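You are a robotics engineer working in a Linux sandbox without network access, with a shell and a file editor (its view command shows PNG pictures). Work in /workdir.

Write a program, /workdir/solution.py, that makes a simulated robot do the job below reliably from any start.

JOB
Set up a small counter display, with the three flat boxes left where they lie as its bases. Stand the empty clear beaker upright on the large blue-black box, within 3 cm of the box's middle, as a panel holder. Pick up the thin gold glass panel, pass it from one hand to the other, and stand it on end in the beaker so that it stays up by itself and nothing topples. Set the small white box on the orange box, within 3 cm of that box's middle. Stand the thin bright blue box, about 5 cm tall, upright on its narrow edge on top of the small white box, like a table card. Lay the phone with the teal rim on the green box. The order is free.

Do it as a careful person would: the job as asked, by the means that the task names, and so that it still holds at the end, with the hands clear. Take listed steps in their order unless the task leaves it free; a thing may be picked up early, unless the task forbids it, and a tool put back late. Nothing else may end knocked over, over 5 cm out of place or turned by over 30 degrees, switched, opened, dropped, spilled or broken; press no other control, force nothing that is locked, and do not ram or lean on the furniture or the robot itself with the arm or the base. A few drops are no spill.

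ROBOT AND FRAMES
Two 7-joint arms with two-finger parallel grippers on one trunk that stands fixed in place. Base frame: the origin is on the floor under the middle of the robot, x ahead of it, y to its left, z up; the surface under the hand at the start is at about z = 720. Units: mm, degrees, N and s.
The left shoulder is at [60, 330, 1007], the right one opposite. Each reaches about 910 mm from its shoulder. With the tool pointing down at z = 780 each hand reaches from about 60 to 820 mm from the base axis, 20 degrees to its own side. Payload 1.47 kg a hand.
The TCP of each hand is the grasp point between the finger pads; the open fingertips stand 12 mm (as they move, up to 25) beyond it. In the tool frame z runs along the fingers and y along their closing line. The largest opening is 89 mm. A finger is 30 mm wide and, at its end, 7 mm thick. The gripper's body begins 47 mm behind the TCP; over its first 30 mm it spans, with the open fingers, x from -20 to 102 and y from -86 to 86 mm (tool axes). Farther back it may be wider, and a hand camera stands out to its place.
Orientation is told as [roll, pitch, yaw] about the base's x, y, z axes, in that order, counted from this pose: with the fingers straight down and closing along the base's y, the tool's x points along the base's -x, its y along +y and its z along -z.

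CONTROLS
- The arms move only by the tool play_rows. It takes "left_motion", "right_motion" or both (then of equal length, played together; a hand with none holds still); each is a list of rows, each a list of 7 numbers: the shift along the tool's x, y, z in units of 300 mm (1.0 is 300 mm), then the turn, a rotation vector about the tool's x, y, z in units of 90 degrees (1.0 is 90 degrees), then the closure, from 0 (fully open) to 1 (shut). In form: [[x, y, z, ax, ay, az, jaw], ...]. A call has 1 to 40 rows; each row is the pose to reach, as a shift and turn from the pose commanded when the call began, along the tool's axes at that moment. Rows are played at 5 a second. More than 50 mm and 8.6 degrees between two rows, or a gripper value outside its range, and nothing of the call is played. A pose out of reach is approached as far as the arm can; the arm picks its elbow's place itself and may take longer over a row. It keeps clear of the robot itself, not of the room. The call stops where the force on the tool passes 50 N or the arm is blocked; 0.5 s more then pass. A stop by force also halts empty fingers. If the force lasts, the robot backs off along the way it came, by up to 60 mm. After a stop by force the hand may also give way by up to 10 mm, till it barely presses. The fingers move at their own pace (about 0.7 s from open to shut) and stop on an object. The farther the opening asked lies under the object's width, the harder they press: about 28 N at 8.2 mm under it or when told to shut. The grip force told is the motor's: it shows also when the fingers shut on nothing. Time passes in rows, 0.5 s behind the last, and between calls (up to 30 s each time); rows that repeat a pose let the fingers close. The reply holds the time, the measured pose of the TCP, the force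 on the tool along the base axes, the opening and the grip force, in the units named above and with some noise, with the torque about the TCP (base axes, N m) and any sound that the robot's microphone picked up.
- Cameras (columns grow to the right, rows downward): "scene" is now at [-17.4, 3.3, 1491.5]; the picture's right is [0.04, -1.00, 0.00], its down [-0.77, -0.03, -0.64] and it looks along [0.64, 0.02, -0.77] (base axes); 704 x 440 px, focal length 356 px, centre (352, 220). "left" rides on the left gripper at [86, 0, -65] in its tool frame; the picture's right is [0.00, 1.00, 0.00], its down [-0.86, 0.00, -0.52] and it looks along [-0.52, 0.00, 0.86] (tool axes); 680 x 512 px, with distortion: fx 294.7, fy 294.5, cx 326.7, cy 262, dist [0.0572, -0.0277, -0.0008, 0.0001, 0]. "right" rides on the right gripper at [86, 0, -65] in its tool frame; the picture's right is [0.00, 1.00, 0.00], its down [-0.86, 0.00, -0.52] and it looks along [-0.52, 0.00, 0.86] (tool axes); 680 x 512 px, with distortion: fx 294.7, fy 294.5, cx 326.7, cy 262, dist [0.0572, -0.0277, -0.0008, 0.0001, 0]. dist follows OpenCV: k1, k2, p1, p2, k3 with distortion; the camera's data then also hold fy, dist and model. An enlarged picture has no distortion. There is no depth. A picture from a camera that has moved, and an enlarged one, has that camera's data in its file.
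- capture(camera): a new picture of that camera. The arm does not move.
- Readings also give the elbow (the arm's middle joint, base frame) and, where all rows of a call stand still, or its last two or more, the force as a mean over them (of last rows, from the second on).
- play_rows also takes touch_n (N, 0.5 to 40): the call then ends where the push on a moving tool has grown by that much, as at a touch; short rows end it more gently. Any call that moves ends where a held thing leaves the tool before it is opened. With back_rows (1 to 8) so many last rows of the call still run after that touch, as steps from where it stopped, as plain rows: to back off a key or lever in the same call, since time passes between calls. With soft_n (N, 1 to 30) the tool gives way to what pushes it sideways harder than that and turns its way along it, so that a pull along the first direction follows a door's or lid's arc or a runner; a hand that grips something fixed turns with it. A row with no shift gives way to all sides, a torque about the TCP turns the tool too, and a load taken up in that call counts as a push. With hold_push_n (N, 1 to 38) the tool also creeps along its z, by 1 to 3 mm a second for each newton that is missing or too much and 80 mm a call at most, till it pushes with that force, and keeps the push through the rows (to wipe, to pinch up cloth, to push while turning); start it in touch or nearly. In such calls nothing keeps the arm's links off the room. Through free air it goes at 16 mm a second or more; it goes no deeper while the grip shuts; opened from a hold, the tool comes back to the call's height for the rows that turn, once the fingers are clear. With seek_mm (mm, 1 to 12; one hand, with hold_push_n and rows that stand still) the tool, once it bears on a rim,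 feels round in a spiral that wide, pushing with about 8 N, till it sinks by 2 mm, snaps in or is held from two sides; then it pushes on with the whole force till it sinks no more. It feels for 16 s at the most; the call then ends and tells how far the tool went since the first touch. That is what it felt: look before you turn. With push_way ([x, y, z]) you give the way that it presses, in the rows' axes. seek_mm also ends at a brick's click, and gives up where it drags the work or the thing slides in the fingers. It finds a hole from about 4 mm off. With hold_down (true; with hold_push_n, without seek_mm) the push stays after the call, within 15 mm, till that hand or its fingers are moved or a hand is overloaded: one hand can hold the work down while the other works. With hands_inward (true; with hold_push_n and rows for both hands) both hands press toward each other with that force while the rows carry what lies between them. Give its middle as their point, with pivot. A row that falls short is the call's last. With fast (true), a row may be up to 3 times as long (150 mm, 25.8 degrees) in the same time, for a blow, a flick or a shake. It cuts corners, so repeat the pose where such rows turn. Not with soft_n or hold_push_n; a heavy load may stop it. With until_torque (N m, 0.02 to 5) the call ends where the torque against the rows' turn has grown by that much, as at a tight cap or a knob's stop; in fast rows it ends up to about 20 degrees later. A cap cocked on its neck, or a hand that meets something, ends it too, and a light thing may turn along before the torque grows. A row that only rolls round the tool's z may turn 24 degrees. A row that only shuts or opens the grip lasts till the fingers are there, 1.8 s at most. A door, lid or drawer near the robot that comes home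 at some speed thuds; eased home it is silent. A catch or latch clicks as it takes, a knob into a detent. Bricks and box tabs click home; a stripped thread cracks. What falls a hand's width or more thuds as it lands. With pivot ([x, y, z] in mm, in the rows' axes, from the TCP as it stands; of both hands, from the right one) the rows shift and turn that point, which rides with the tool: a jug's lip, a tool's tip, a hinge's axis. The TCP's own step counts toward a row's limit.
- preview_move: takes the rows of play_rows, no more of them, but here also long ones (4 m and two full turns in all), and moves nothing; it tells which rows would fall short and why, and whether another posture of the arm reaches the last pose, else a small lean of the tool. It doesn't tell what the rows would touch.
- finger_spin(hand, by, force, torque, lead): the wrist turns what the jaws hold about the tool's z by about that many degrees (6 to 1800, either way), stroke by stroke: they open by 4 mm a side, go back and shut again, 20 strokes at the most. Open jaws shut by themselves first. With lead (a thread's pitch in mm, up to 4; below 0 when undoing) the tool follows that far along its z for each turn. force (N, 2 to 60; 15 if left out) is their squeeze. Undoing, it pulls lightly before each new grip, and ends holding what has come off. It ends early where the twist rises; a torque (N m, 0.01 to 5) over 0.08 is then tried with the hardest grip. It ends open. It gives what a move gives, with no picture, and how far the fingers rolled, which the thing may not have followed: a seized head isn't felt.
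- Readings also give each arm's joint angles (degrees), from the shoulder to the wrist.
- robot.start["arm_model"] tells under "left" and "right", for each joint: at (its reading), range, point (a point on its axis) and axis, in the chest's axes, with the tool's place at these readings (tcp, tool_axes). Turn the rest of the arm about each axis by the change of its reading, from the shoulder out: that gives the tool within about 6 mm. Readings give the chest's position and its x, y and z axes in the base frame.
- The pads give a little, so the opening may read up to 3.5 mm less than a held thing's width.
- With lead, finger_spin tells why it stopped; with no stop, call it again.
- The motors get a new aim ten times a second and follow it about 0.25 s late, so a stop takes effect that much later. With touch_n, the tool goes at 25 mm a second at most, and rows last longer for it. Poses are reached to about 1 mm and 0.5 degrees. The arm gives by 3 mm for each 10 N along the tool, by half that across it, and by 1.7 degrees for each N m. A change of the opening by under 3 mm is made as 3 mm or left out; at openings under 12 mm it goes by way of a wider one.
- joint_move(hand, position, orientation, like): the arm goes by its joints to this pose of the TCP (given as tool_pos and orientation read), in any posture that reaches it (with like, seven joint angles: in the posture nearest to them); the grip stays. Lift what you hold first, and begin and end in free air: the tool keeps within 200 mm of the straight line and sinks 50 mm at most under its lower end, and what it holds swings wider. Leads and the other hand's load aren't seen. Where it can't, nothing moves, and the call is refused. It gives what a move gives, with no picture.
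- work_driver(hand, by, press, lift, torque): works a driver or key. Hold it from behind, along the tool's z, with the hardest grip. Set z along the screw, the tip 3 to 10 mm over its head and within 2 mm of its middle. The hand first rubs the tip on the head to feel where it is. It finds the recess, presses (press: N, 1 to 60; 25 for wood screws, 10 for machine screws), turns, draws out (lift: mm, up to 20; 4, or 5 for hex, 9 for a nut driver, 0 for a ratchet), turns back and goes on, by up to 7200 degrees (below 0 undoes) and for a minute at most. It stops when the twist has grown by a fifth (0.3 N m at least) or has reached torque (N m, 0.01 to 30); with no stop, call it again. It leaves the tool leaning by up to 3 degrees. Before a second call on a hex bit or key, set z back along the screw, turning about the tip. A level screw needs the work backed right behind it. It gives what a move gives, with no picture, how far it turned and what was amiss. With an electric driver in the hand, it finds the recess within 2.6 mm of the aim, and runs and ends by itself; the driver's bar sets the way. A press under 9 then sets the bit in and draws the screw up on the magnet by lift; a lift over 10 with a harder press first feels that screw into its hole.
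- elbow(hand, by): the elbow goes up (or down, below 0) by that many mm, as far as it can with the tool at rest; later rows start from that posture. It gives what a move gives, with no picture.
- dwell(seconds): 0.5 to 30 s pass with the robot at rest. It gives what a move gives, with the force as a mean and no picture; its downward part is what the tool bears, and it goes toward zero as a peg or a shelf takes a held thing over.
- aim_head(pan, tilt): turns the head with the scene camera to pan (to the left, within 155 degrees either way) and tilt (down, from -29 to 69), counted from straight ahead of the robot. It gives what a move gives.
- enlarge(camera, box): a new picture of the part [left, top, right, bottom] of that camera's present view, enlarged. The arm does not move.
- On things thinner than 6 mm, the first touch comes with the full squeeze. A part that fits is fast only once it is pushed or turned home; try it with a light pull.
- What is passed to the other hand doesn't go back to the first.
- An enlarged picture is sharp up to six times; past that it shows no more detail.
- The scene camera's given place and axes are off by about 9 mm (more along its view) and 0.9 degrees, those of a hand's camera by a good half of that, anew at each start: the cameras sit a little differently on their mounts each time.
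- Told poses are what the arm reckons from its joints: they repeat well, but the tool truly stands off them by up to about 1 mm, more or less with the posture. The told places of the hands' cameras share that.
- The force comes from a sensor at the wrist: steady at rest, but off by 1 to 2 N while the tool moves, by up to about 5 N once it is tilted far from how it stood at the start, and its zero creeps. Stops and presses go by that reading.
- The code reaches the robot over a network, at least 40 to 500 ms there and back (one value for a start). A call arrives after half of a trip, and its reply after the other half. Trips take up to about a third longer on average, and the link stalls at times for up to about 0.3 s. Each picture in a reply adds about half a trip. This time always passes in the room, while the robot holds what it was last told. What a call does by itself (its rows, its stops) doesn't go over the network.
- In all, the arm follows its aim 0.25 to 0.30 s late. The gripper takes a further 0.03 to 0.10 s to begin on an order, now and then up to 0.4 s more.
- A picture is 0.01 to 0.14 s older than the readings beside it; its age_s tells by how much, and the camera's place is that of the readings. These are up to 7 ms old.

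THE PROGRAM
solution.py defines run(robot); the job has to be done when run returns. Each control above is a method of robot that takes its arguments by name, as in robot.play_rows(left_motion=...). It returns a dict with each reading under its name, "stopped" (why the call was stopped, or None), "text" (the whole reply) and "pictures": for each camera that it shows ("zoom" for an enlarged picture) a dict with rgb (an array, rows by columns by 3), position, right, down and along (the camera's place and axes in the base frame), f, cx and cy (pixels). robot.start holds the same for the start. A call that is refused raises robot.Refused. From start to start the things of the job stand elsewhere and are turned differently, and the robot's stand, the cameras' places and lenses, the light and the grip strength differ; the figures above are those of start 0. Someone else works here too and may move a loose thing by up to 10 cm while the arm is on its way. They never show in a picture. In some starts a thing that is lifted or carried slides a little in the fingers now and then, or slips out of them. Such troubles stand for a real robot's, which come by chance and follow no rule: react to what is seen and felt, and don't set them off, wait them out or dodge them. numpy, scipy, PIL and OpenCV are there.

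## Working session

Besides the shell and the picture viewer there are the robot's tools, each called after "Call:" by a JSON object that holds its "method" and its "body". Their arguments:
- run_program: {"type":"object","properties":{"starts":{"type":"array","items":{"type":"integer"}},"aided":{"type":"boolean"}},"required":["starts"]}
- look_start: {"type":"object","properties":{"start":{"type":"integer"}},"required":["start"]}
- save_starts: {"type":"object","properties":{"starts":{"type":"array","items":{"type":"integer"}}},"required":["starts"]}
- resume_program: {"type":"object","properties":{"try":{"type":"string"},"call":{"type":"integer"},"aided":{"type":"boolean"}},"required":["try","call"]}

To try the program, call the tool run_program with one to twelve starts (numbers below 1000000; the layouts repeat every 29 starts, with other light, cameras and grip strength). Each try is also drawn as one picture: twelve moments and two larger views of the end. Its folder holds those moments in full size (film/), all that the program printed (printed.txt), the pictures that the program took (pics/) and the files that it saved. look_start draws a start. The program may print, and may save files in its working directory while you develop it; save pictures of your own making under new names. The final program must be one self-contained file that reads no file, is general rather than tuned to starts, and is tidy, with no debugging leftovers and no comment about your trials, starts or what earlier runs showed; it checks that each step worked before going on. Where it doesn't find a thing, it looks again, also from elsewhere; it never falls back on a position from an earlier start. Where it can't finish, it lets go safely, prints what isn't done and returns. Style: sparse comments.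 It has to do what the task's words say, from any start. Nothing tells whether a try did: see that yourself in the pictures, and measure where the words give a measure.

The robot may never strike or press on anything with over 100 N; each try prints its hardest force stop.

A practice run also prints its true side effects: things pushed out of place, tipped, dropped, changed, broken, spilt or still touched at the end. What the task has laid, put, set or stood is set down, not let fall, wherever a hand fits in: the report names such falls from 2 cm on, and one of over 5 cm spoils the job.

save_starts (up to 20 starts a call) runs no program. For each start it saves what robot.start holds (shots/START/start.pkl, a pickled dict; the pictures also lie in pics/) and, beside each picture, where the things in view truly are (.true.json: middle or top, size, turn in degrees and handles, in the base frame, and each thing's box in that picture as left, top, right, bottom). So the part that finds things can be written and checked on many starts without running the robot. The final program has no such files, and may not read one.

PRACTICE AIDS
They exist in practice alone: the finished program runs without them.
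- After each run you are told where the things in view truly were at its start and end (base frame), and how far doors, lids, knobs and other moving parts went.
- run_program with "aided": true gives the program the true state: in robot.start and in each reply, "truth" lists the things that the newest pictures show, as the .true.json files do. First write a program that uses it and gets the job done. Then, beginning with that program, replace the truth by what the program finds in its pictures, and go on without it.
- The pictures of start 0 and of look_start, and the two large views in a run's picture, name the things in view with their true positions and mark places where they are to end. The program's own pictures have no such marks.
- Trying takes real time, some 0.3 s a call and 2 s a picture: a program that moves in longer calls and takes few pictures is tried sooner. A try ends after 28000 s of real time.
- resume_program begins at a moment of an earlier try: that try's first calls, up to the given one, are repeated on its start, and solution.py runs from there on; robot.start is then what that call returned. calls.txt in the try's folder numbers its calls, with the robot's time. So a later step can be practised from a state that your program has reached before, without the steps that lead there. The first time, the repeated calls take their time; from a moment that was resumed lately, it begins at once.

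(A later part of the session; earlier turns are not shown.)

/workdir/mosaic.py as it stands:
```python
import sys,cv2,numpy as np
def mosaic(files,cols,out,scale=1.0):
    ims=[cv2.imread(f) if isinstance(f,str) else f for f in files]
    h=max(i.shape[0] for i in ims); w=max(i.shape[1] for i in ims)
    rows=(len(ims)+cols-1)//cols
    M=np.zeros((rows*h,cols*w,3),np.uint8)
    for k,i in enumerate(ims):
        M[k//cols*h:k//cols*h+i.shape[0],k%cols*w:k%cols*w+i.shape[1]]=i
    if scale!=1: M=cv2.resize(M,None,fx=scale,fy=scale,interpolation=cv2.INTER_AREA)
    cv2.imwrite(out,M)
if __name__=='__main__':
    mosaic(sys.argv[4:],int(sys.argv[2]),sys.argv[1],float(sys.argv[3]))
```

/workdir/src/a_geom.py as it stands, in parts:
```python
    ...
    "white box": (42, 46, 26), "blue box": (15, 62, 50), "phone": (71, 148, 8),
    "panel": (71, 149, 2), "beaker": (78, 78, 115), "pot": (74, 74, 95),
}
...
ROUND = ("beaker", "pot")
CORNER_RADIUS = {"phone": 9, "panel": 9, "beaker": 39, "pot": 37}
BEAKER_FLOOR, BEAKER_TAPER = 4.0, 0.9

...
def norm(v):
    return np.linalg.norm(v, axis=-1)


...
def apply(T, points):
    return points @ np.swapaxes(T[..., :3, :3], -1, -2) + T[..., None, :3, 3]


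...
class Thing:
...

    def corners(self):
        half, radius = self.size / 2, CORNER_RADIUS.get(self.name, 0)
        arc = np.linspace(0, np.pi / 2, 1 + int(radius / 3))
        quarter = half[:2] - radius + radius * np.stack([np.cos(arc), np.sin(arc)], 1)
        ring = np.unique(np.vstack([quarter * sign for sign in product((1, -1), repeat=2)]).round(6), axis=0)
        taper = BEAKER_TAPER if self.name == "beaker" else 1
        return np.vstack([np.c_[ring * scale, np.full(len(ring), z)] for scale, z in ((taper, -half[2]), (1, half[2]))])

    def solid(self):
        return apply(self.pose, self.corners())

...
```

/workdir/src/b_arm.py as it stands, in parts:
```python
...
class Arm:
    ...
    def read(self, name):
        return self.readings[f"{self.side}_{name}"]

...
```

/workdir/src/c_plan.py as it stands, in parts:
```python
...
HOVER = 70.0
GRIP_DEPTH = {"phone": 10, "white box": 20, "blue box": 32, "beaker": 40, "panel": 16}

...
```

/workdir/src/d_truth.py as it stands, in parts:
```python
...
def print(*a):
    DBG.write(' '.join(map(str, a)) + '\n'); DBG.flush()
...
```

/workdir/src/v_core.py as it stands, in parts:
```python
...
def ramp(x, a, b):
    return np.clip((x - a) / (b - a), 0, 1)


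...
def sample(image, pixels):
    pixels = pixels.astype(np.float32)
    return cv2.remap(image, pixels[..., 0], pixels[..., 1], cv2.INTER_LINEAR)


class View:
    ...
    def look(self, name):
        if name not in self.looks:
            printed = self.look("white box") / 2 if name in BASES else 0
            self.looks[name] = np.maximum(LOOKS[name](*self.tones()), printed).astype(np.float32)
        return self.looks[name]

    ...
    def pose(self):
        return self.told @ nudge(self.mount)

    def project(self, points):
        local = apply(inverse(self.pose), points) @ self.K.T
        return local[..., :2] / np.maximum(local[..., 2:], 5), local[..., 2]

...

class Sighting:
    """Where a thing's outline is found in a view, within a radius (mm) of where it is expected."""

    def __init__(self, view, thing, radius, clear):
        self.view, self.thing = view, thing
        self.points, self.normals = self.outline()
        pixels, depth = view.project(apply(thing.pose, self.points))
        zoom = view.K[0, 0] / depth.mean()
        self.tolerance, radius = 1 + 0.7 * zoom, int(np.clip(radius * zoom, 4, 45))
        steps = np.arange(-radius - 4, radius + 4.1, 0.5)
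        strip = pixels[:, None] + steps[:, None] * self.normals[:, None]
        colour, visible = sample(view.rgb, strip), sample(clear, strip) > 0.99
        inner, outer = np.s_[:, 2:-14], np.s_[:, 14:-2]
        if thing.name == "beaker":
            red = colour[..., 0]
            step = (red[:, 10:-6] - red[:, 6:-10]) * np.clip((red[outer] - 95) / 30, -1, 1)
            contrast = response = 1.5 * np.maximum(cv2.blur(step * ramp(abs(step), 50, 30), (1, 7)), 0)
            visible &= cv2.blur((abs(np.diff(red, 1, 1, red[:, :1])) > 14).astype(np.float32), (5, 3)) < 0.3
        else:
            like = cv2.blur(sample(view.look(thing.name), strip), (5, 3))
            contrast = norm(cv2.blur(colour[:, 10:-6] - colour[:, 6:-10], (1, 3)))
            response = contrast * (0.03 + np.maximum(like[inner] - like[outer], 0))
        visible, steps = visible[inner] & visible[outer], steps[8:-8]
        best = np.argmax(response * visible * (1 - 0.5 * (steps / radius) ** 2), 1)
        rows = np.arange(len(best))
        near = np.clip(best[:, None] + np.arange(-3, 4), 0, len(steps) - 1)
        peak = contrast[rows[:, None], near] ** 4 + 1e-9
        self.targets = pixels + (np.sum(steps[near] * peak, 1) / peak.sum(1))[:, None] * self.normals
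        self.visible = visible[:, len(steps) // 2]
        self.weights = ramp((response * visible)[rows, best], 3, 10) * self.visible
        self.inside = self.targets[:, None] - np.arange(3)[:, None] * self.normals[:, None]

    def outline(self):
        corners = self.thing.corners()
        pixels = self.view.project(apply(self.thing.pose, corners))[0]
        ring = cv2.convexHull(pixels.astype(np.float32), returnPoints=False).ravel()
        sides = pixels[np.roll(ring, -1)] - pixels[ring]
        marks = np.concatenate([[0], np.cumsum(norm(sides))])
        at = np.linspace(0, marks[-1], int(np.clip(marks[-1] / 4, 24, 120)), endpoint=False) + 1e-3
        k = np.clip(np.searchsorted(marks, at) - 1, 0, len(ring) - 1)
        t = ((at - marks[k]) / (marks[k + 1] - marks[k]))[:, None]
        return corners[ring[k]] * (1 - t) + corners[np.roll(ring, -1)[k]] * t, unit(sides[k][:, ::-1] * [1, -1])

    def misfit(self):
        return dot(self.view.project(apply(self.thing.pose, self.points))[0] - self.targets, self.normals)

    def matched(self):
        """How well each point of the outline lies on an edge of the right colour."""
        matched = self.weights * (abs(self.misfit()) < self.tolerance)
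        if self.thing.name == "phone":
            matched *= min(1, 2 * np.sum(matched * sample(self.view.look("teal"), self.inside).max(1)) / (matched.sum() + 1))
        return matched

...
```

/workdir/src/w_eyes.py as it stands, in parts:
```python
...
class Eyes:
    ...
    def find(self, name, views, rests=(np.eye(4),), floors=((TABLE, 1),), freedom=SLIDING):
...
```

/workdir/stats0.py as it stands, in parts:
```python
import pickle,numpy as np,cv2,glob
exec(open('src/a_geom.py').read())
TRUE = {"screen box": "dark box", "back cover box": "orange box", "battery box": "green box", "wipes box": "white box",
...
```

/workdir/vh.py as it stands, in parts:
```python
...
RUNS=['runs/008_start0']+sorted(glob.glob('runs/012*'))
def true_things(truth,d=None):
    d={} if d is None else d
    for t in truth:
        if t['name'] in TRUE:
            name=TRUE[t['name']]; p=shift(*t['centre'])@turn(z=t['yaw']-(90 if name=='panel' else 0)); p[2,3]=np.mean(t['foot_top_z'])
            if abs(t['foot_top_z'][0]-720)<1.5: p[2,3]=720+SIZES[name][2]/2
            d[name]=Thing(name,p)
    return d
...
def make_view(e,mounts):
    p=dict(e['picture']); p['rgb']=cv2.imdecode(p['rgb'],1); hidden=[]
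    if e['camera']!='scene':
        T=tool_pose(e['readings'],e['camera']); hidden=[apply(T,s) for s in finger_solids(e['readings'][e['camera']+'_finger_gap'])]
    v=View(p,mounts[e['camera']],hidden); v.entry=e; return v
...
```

View /workdir/v/m.png

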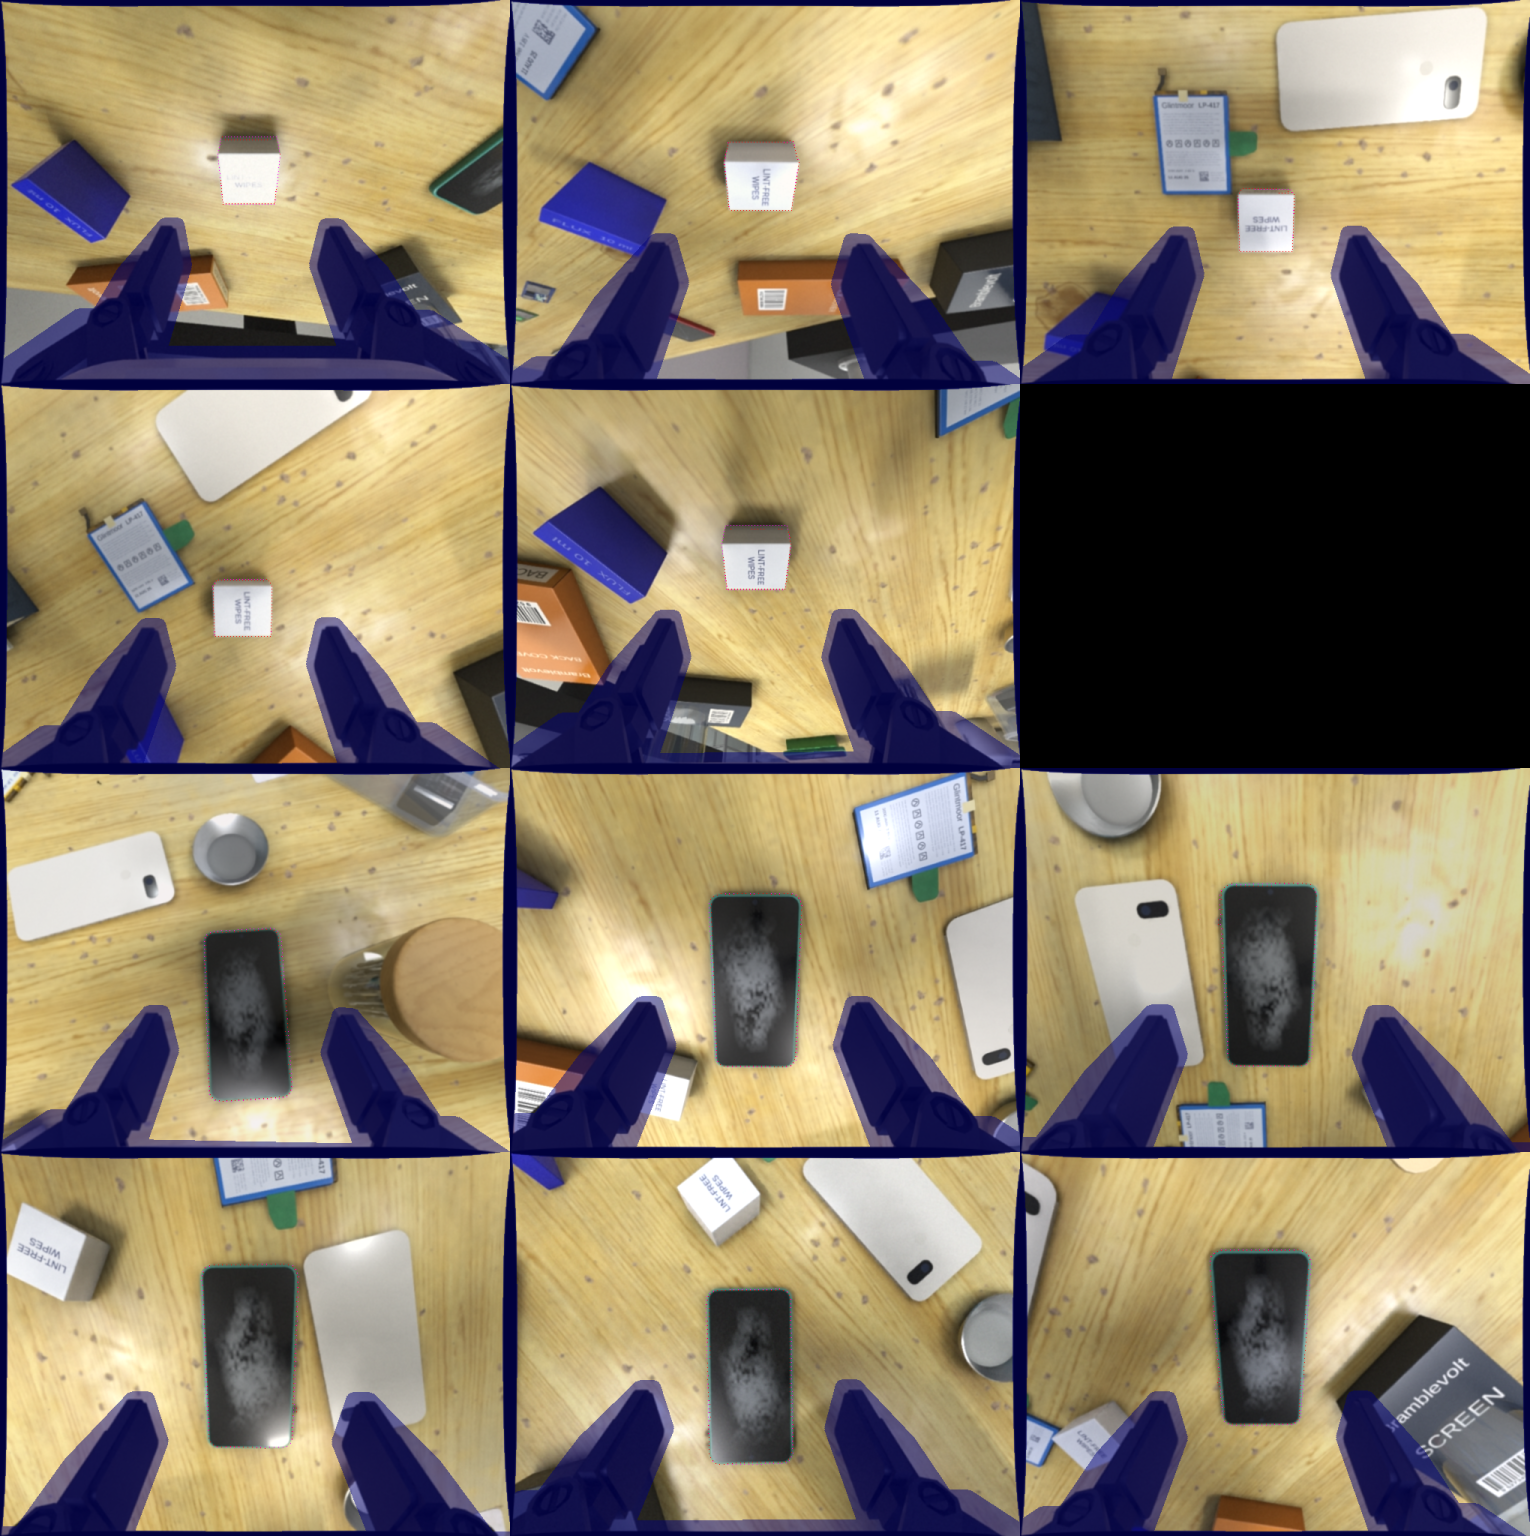

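```bash
cd /workdir; python - <<'E'
s=open('src/v_core.py').read()
a=s.index("        zoom = view.K[0, 0] / depth.mean()"); b=s.index("    def outline(self):")
s=s[:a]+'''        zoom = view.K[0, 0] / depth.mean()
        pitch = 0.5 * max(1, zoom * (1.1 if thing.name == "beaker" else 0.6))
        count = int(max(radius * zoom / pitch, 8))
        steps = np.arange(-count - 8, count + 9) * pitch
        strip = pixels[:, None] + steps[:, None] * self.normals[:, None]
        contrast, response, visible = (self.glass_edges if thing.name == "beaker" else self.edges)(strip)
        clear = sample(clear, strip) > 0.99
        visible, steps = visible & clear[INNER] & clear[OUTER], steps[8:-8]
        best = np.argmax(response * visible * (1 - 0.5 * (steps / steps[-1]) ** 2), 1)
        rows = np.arange(len(best))
        near = np.clip(best[:, None] + np.arange(-3, 4), 0, len(steps) - 1)
        peak = contrast[rows[:, None], near] ** 4 + 1e-9
        self.targets = pixels + (np.sum(steps[near] * peak, 1) / peak.sum(1))[:, None] * self.normals
        self.visible, self.tolerance = visible[:, count], 1 + 0.8 * zoom
        self.weights = ramp((response * visible)[rows, best], 3, 10) * self.visible

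    def edges(self, strip):
        colour = sample(self.view.rgb, strip) * ([1.4, 0.4, 0.4] if self.thing.name == "phone" else 1)
        contrast = norm(cv2.blur(colour[:, 10:-6] - colour[:, 6:-10], (1, 3)))
        like = cv2.blur(sample(self.view.look(self.thing.name), strip), (5, 3))
        return contrast, contrast * np.maximum(0.15 + like[INNER] - like[OUTER], 0), True

    def glass_edges(self, strip):
        """Glass darkens the wood behind it and hazes the dark box."""
        red = sample(self.view.rgb, strip)[..., 0]
        wood, dark = (cv2.erode(sample(self.view.look(name), strip), np.ones((1, 11)))[:, 8:-8] > level
                      for name, level in (("wood", 0.2), ("dark box", 0.6)))
        step = np.clip(red[:, 10:-6] - red[:, 6:-10], -25, 25) * (1.0 * wood - 1.5 * dark)
        contrast = 1.2 * np.maximum(cv2.blur(step, (1, 7)), 0)
        return contrast, contrast, wood | dark

'''+s[b:]
s=s.replace('''            matched *= min(1, 2 * np.sum(matched * sample(self.view.look("teal"), self.inside).max(1)) / (matched.sum() + 1))''',
'''            rim = sample(self.view.look("teal"), self.targets[:, None] - np.arange(4)[:, None] * self.normals[:, None])
            matched *= 0.3 + 0.7 * ramp(matched @ rim.max(1) / (matched.sum() + 1), 0.03, 0.25)''')
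s=s.replace('''class Sighting:''','''INNER, OUTER = np.s_[:, 2:-14], np.s_[:, 14:-2]


class Sighting:''')
open('src/v_core.py','w').write(s)
s=open('t4.py').read()
s=s.replace("d=rng.uniform(-1,1,3)*[7,7,6]*(k>0);","d=rng.uniform(-1,1,3)*[7,7,6*(held or name!='beaker')]*(k>0);")
s=s.replace("E.find(name,[v]);","E.find(name,[v],floors=[(ref[2,3]-t.height/2,1)]);")
open('t4.py','w').write(s)
E
python t3.py | grep -E "True|False" | cut -c1-120 | sort -k1,1 -s
for n in beaker phone "white box"  panel; do echo "== hover $n"; python t4.py "hover $n" "$n"; done
```

```text
  beaker     True  4.8s [(0.85, 0.78, 1), (0.31, 0.19, 572), (0.28, 0.22, 778), (0.21, 0.15, 744), (0.2, 0.15, 520)]
  beaker     True  3.3s [(0.78, 0.72, 1), (0.23, 0.15, 265), (0.23, 0.16, 734), (0.22, 0.16, 375), (0.19, 0.12, 575)]
  beaker     True  4.2s [(0.77, 0.69, 2), (0.35, 0.26, 960), (0.26, 0.13, 566), (0.19, 0.12, 993), (0.16, 0.1, 786)]
  beaker     True  4.9s [(0.77, 0.7, 2), (0.34, 0.28, 391), (0.33, 0.26, 657), (0.27, 0.21, 263), (0.25, 0.19, 232)]
  beaker     True  4.5s [(0.86, 0.77, 1), (0.4, 0.34, 428), (0.34, 0.29, 668), (0.31, 0.21, 564), (0.2, 0.13, 494)]
  beaker     True  3.4s [(0.78, 0.7, 2), (0.37, 0.26, 574), (0.31, 0.24, 647), (0.29, 0.23, 943), (0.27, 0.19, 255)]
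  beaker     True  3.1s [(0.77, 0.7, 1), (0.28, 0.2, 954), (0.27, 0.18, 647), (0.23, 0.13, 781), (0.22, 0.15, 266)]
  dark box   True  5.9s [(1.11, 0.93, 0), (0.68, 0.54, 605), (0.37, 0.29, 441), (0.31, 0.24, 782), (0.26, 0.14, 604)]
  dark box   True  3.9s [(1.13, 0.95, 1), (0.44, 0.29, 595), (0.41, 0.32, 673), (0.35, 0.24, 612), (0.3, 0.18, 295)]
  dark box   True  5.4s [(1.2, 0.98, 4), (0.7, 0.55, 734), (0.54, 0.43, 778), (0.38, 0.26, 630), (0.32, 0.21, 808)]
  dark box   True  6.3s [(1.14, 0.94, 1), (0.67, 0.6, 797), (0.48, 0.4, 407), (0.37, 0.23, 619), (0.26, 0.14, 529)]
  dark box   True  5.1s [(1.13, 0.96, 1), (0.47, 0.33, 665), (0.28, 0.17, 214), (0.26, 0.15, 200), (0.25, 0.15, 119)]
  dark box   True  4.3s [(1.15, 0.95, 1), (0.62, 0.49, 653), (0.38, 0.3, 397), (0.35, 0.24, 562), (0.3, 0.22, 870)]
  dark box   True  3.7s [(1.09, 0.92, 1), (0.55, 0.41, 712), (0.35, 0.24, 526), (0.27, 0.2, 697), (0.21, 0.08, 267)]
  panel      True  8.0s [(1.13, 0.89, 2), (1.11, 0.89, 2), (1.06, 0.88, 2), (1.06, 0.89, 2), (0.67, 0.52, 8)]
  panel      True  6.3s [(1.18, 0.94, 1), (1.16, 0.94, 1), (1.13, 0.95, 1), (1.12, 0.94, 1), (1.1, 0.94, 1)]
  panel      True  7.9s [(1.18, 0.94, 2), (1.16, 0.94, 2), (1.12, 0.94, 2), (1.1, 0.94, 2), (0.81, 0.68, 0)]
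  panel      True  8.5s [(1.23, 0.99, 2), (1.22, 0.99, 2), (1.18, 0.98, 2), (1.16, 0.99, 2), (0.8, 0.69, 3)]
  panel      True  7.3s [(1.21, 0.97, 0), (1.19, 0.97, 0), (1.17, 0.97, 0), (1.07, 0.91, 1), (0.76, 0.6, 5)]
  panel      True  6.3s [(1.17, 0.95, 0), (1.16, 0.95, 0), (1.13, 0.94, 1), (1.09, 0.93, 1), (0.56, 0.44, 469)]
  panel      True  5.5s [(1.14, 0.9, 2), (1.13, 0.9, 2), (1.09, 0.91, 2), (1.07, 0.9, 2), (0.73, 0.62, 6)]
  phone      True  3.9s [(0.96, 0.72, 1), (0.48, 0.31, 601), (0.42, 0.17, 596), (0.38, 0.19, 603), (0.35, 0.19, 563)]
  phone      True  2.8s [(1.22, 0.95, 1), (0.54, 0.28, 396), (0.44, 0.29, 797), (0.38, 0.2, 795), (0.3, 0.15, 758)]
  phone      True  3.8s [(1.15, 0.89, 1), (0.53, 0.27, 507), (0.44, 0.28, 734), (0.44, 0.27, 738), (0.33, 0.18, 696)]
  phone      True  3.5s [(1.2, 0.93, 1), (0.53, 0.26, 498), (0.46, 0.32, 692), (0.4, 0.23, 692), (0.36, 0.21, 655)]
  phone      True  3.6s [(1.14, 0.88, 0), (0.51, 0.27, 512), (0.37, 0.21, 661), (0.33, 0.15, 660), (0.29, 0.14, 628)]
  phone      True  3.0s [(1.1, 0.86, 0), (0.53, 0.27, 568), (0.43, 0.28, 643), (0.38, 0.23, 605), (0.36, 0.19, 646)]
  phone      True  2.6s [(1.11, 0.83, 1), (0.48, 0.22, 546), (0.44, 0.27, 636), (0.39, 0.22, 634), (0.37, 0.23, 668)]
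  white box  True  2.9s [(1.17, 0.94, 2), (1.01, 0.78, 2), (0.71, 0.5, 566), (0.71, 0.5, 568), (0.71, 0.49, 568)]
  white box  True  2.0s [(1.18, 0.93, 1), (1.04, 0.79, 1), (0.77, 0.58, 274), (0.75, 0.55, 572), (0.71, 0.52, 274)]
  white box  True  2.9s [(1.17, 0.92, 1), (1.05, 0.8, 1), (0.8, 0.59, 359), (0.73, 0.52, 358), (0.66, 0.45, 583)]
  white box  True  2.7s [(1.1, 0.89, 1), (0.98, 0.77, 2), (0.82, 0.63, 593), (0.76, 0.55, 73), (0.71, 0.51, 669)]
  white box  True  2.6s [(1.2, 0.99, 1), (0.95, 0.74, 0), (0.73, 0.51, 576), (0.72, 0.5, 577), (0.71, 0.52, 596)]
  white box  True  2.4s [(1.22, 1.0, 1), (1.03, 0.81, 1), (0.79, 0.58, 182), (0.79, 0.59, 567), (0.74, 0.53, 182)]
  white box  True  2.0s [(1.2, 0.97, 1), (0.94, 0.71, 1), (0.76, 0.55, 687), (0.74, 0.55, 626), (0.73, 0.53, 164)]
== hover beaker
_start0 | l | 0.57 [-1.7, 0.1, 0.0] 0.0 | 0.58 [-1.7, 0.1, 0.0] 0.0 | 0.57 [-1.7, 0.1, 0.0] 0.0 | [(0.58, 2), (0.42, 55), (0.24, 107), (0.22, 400)]
start17 | r | 0.75 [-2.2, 1.3, 0.0] 0.0 | 0.51 [-0.6, 3.3, 0.0] 0.0 | 0.76 [-2.2, 1.3, 0.0] 0.0 | [(0.72, 3), (0.4, 49), (0.29, 65), (0.25, 402)]
_start3 | l | 0.66 [-1.1, 1.6, 0.0] 0.0 | 0.66 [-1.1, 1.6, 0.0] 0.0 | 0.66 [-1.1, 1.6, 0.0] 0.0 | [(0.67, 2), (0.3, 180), (0.19, 127), (0.14, 407)]
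start38 | r | 0.53 [0.7, 3.1, 0.0] 0.0 | 0.53 [0.7, 3.1, 0.0] 0.0 | 0.53 [0.7, 3.1, 0.0] 0.0 | [(0.53, 3), (0.26, 401), (0.14, 199), (0.11, 112)]
_start6 | l | 0.63 [-0.0, 3.2, 0.0] 0.0 | 0.63 [-0.0, 3.2, 0.0] 0.0 | 0.63 [-0.0, 3.1, 0.0] 0.0 | [(0.4, 53), (0.31, 17), (0.28, 399), (0.18, 179)]
_start7 | r | 0.57 [-0.3, 4.0, 0.0] 0.0 | 0.57 [-0.3, 4.0, 0.0] 0.0 | 0.52 [-0.1, 4.2, 0.0] 0.0 | [(0.55, 4), (0.54, 134), (0.28, 158), (0.25, 396)]
_start8 | r | 0.57 [0.9, 3.9, 0.0] 0.0 | 0.55 [0.7, 3.7, 0.0] 0.0 | 0.43 [-0.0, 3.0, 0.0] 0.0 | [(0.57, 4), (0.21, 404), (0.16, 89), (0.13, 287)]
== hover phone
_start0 | r | 0.98 [1.1, 2.0, 0.0] 0.8 | 0.97 [1.1, 2.0, 0.0] 0.9 | 0.96 [1.1, 2.0, 0.0] 0.9 | [(0.96, 2), (0.18, 333), (0.09, 291), (0.03, 96)]
start17 | l | 0.93 [0.4, 0.7, 0.0] 0.2 | 0.93 [0.4, 0.7, 0.0] 0.1 | 0.93 [0.4, 0.7, 0.0] 0.1 | [(0.93, 1), (0.43, 53), (0.38, 53), (0.02, 160)]
_start3 | l | 0.97 [0.1, 0.7, 0.0] 0.2 | 0.97 [0.1, 0.7, 0.0] 0.2 | 0.97 [0.1, 0.7, 0.0] 0.2 | [(0.97, 1), (0.38, 55), (0.37, 55), (0.03, 162)]
_start3 | l | 0.97 [1.1, 0.7, 0.0] 0.3 | 0.97 [1.1, 0.7, 0.0] 0.3 | 0.97 [1.1, 0.7, 0.0] 0.3 | [(0.97, 1), (0.15, 96), (0.05, 160), (0.0, 157)]
start38 | r | 0.92 [-0.6, -1.1, 0.0] 0.1 | 0.97 [-0.6, -1.1, 0.0] 0.0 | 0.92 [-0.6, -1.1, 0.0] 0.1 | [(0.95, 1), (0.1, 215), (0.0, 140), (0.0, 117)]
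_start6 | l | 1.00 [1.0, -0.8, 0.0] 0.1 | 1.00 [1.0, -0.8, 0.0] 0.1 | 0.98 [1.0, -0.9, 0.0] 0.1 | [(1.0, 1), (0.13, 149), (0.01, 138), (0.0, 131)]
_start7 | l | 0.72 [-0.3, 1.4, 0.0] 0.7 | 0.72 [-0.2, 1.4, 0.0] 0.7 | 0.71 [-0.2, 1.4, 0.0] 0.7 | [(0.72, 1), (0.49, 55), (0.06, 139), (0.0, 223)]
_start8 | l | 0.93 [-0.6, -1.5, 0.0] 1.0 | 0.93 [-0.6, -1.5, 0.0] 1.0 | 0.93 [-0.6, -1.5, 0.0] 1.0 | [(0.93, 2), (0.35, 643), (0.19, 431), (0.2, 371)]
_start8 | r | 0.96 [0.2, 0.4, 0.0] 0.1 | 0.96 [0.2, 0.4, 0.0] 0.1 | 0.96 [0.2, 0.4, 0.0] 0.1 | [(0.96, 0), (0.52, 658), (0.51, 665), (0.16, 365)]
== hover white box
_start0 | l | 0.61 [-1.5, 0.1, 0.0] 0.3 | 0.61 [-1.4, 0.1, 0.0] 0.3 | 0.62 [-1.4, 0.1, 0.0] 0.3 | [(0.53, 387), (0.49, 14), (0.51, 379), (0.43, 12)]
_start3 | l | 0.99 [-0.1, 0.2, 0.0] 0.4 | 0.99 [-0.1, 0.2, 0.0] 0.4 | 0.99 [-0.1, 0.2, 0.0] 0.5 | [(0.99, 0), (0.69, 372), (0.54, 325), (0.43, 221)]
start38 | l | 0.92 [-0.3, 0.1, 0.0] 0.6 | 0.92 [-0.2, 0.1, 0.0] 0.6 | 0.92 [-0.2, 0.1, 0.0] 0.6 | [(0.92, 0), (0.77, 73), (0.64, 3), (0.52, 70)]
_start6 | l | 1.00 [-0.5, 0.2, 0.0] 0.4 | 1.00 [-0.5, 0.2, 0.0] 0.3 | 1.00 [-0.5, 0.2, 0.0] 0.3 | [(1.0, 1), (0.51, 96), (0.46, 97), (0.5, 153)]
_start8 | l | 0.64 [-1.7, -2.4, 0.0] 0.7 | 0.64 [-1.7, -2.3, 0.0] 0.7 | 0.61 [-1.5, -2.0, 0.0] 1.0 | [(0.56, 16), (0.64, 591), (0.6, 620), (0.57, 502)]
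== hover panel
_start0 | r | 1.00 [1.2, 3.5, 0.0] 0.1 | 1.00 [1.2, 3.5, 0.0] 0.1 | 1.00 [1.2, 3.5, 0.0] 0.1 | [(1.0, 4), (0.49, 562), (0.44, 579), (0.4, 516)]
_start3 | r | 1.00 [-2.4, 0.1, 0.0] 0.1 | 1.00 [-2.4, 0.1, 0.0] 0.1 | 1.00 [-2.4, 0.1, 0.0] 0.1 | [(1.0, 2), (0.3, 180), (0.22, 127), (0.17, 137)]
start38 | r | 1.00 [-1.1, -1.2, 0.0] 0.1 | 1.00 [-1.1, -1.2, 0.0] 0.1 | 1.00 [-1.1, -1.2, 0.0] 0.1 | [(1.0, 2), (0.59, 446), (0.44, 510), (0.44, 460)]
_start6 | r | 0.97 [1.3, 2.6, 0.0] 0.1 | 0.97 [1.3, 2.6, 0.0] 0.1 | 0.97 [1.3, 2.6, 0.0] 0.1 | [(0.97, 3), (0.55, 349), (0.55, 291), (0.49, 56)]
_start8 | r | 1.00 [1.3, 0.3, 0.0] 0.1 | 1.00 [1.3, 0.3, 0.0] 0.1 | 1.00 [1.3, 0.3, 0.0] 0.1 | [(1.0, 1), (0.67, 440), (0.54, 468), (0.42, 375)]
```

```bash
cd /workdir; sed -i 's/mosaic(ims\[:6\]/mosaic(ims[-6:]/' t4.py; python t4.py "hover beaker" beaker >/dev/null; python - <<'E'
import cv2,numpy as np
im=cv2.imread('v/m.png'); h,w=384,510
out=[cv2.resize(im[r*h+50:r*h+300,c*w+120:c*w+370],None,fx=2,fy=2,interpolation=cv2.INTER_CUBIC) for r in (0,1) for c in (0,1,2)]
from mosaic import mosaic
mosaic(out,3,'v/m.png')
E
```

```text
(no output)
```

View /workdir/v/m.png

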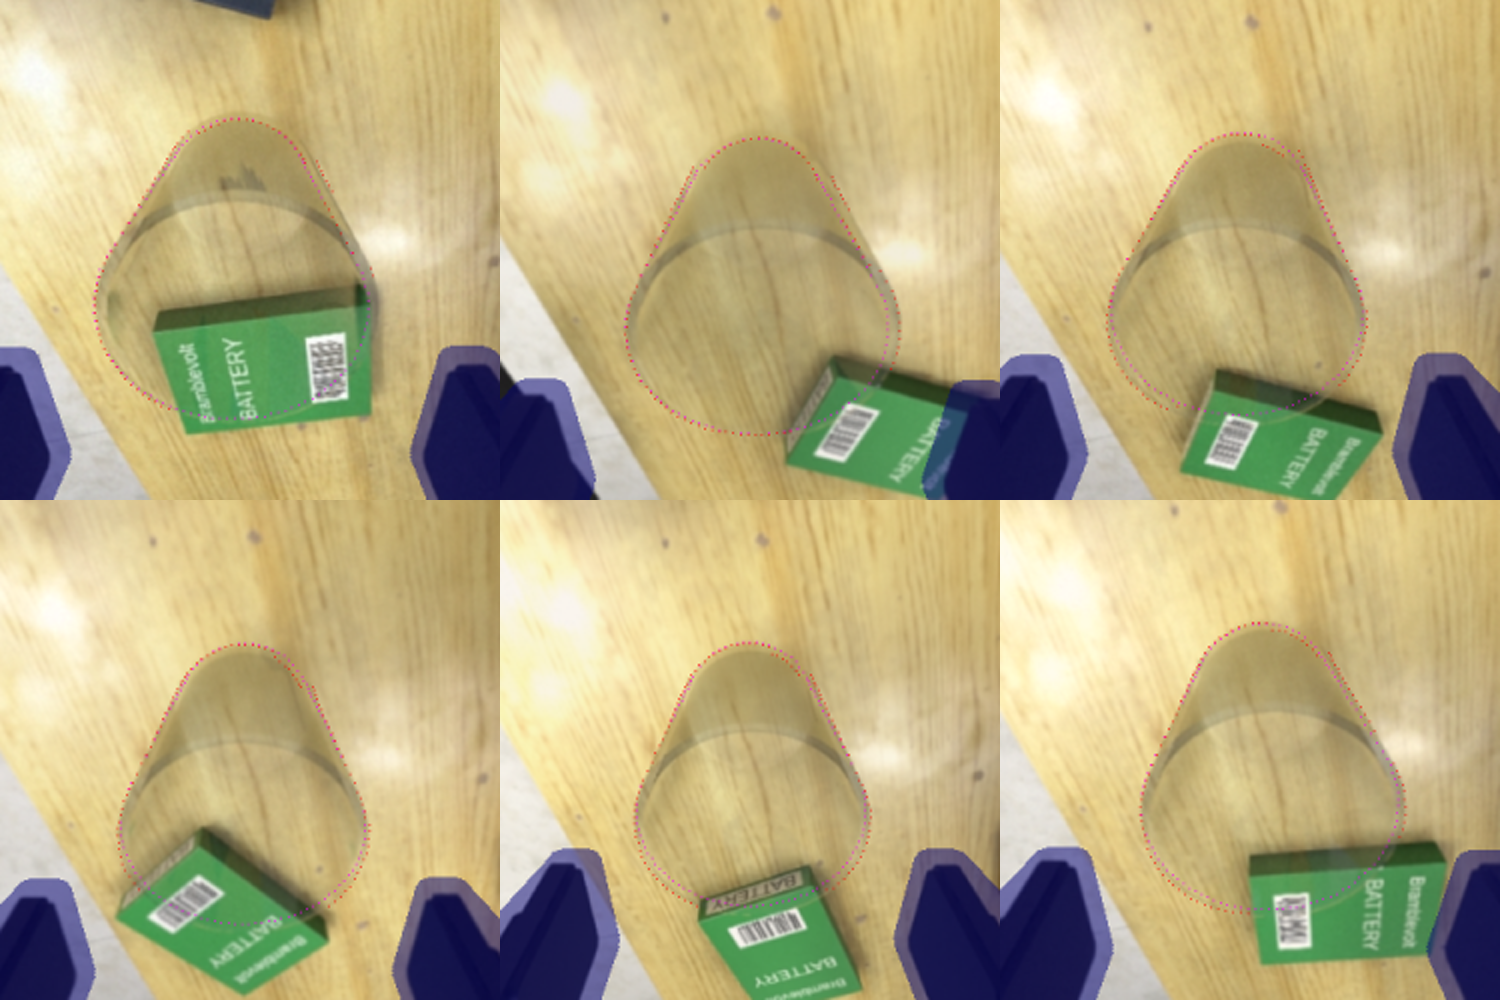

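```bash
cd /workdir; python - <<'E'
s=open('src/a_geom.py').read()
a=s.index("    def corners(self):"); b=s.index("    def solid(self):")
s=s[:a]+'''    def corners(self):
        half, radius = self.size / 2, CORNER_RADIUS.get(self.name, 0)
        arc = np.linspace(0, np.pi / 2, 1 + int(radius / 3))
        quarter = half[:2] - radius + radius * np.stack([np.cos(arc), np.sin(arc)], 1)
        ring = np.unique(np.vstack([quarter * sign for sign in product((1, -1), repeat=2)]).round(6), axis=0)
        profile = BEAKER_PROFILE if self.name == "beaker" else ((1, -half[2]), (1, half[2]))
        return np.vstack([np.c_[ring * scale, np.full(len(ring), z)] for scale, z in profile])

'''+s[b:]
s=s.replace('"beaker": (78, 78, 115)','"beaker": (80, 80, 115)').replace('"beaker": 39','"beaker": 40')
s=s.replace('BEAKER_FLOOR, BEAKER_TAPER = 4.0, 0.9','BEAKER_PROFILE = ((0.85, -57.5), (0.93, -54), (1, 57.5))\nBEAKER_FLOOR = 4.0')
open('src/a_geom.py','w').write(s)
E
cat > t5.py <<'E'
exec(open('vh.py').read())
cv2.setNumThreads(1)
cal=pickle.load(open('cal.pkl','rb')); data=[]
for r in RUNS:
    log=pickle.load(open(r+'/log.pkl','rb')); E=Eyes(None,{'left':0,'right':0}); E.mounts=cal[r]; T0={}
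    for e in log:
        true_things(e['truth'],T0)
        if e['tag'] in('hover beaker','around beaker'): data.append((E,make_view(e,E.mounts),T0['beaker'].pose.copy()))
def score(p,verbose=False):
    global BEAKER_PROFILE
    rt,rb,rc,c,top=p
    BEAKER_PROFILE=((rc/40,-57.5),(rb/40,-57.5+c),(rt/40,top)); tot=[]
    for E,v,P in data:
        t=Thing('beaker',P.copy()); sh=E.fit([t],[v],(5,3)); s=Sighting(v,t,3,v.clear()); m=s.misfit()/s.tolerance
        tot.append((s.weights*np.exp(-2*m**2)).sum()/s.visible.sum())
        if verbose: print(v.entry['tag'],round(sh,2),(t.centre-P[:3,3]).round(1))
    return np.mean(tot)
p=np.array([40,37,34,3.5,57.5]); best=score(p)
for step in (1,.5,.25):
    for it in range(2):
        for k in range(5):
            for d in (step,-step):
                q=p.copy(); q[k]+=d; s=score(q)
                if s>best: best,p=s,q; break
    print(p,best)
score(p,True)
E
python t5.py
```

```text
[38.  36.  35.   4.5 58.5] 0.6494558647501575
[38.  35.5 36.   4.5 58.5] 0.6659078448490455
[38.  35.5 36.   4.5 58.5] 0.6659078448490455
hover beaker 0.36 [-0.6 -1.5  0. ]
around beaker 0.98 [-0.3 -1.7  0. ]
hover beaker 0.73 [-2.7  1.6  0. ]
around beaker 0.93 [-1.3 -1.1  0. ]
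hover beaker 0.63 [-1.9  1.6  0. ]
around beaker 0.97 [0.7 0.2 0. ]
hover beaker 0.49 [1.3 4.  0. ]
around beaker 0.87 [-0.8 -1.8  0. ]
hover beaker 0.55 [1.2 1.5 0. ]
around beaker 0.8 [-0.9 -1.6  0. ]
hover beaker 0.63 [1.5 0.4 0. ]
around beaker 0.93 [-1.2 -0.4  0. ]
hover beaker 0.77 [-1.8  1.3  0. ]
around beaker 0.84 [-0.8  1.8  0. ]
```

```bash
cd /workdir; cat > t6.py <<'E'
exec(open('vh.py').read())
from mosaic import mosaic
cal=pickle.load(open('cal.pkl','rb')); ims=[]
for tag in ('hover beaker','around beaker','left beaker'):
  for r in RUNS[1:]:
    log=pickle.load(open(r+'/log.pkl','rb')); T0={}
    for e in log:
        true_things(e['truth'],T0)
        if e['tag']==tag:
            v=make_view(e,cal[r]); t=T0['beaker']; s=Sighting(v,t,3,v.clear())
            px,d=v.project(apply(t.pose,s.points)); st=np.arange(-10,10.01,.125)
            k=np.roll(np.arange(len(px)),-np.argmin(px[:,1]))
            strip=px[:,None]+st[None,:,None]*(s.normals*v.K[0,0]/d[:,None])[:,None]
            im=sample(v.rgb,strip[k]); im=np.clip((im-np.median(im[:,-20:],1,keepdims=True))*3+160,0,255).astype(np.uint8)[...,::-1]
            im=cv2.resize(im,(241,360),interpolation=cv2.INTER_NEAREST); im[::6,120]=(255,0,255); im[:,-2:]=0; ims.append(im)
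mosaic(ims,6,'v/m.png')
E
python t6.py
```

```text
(no output)
```

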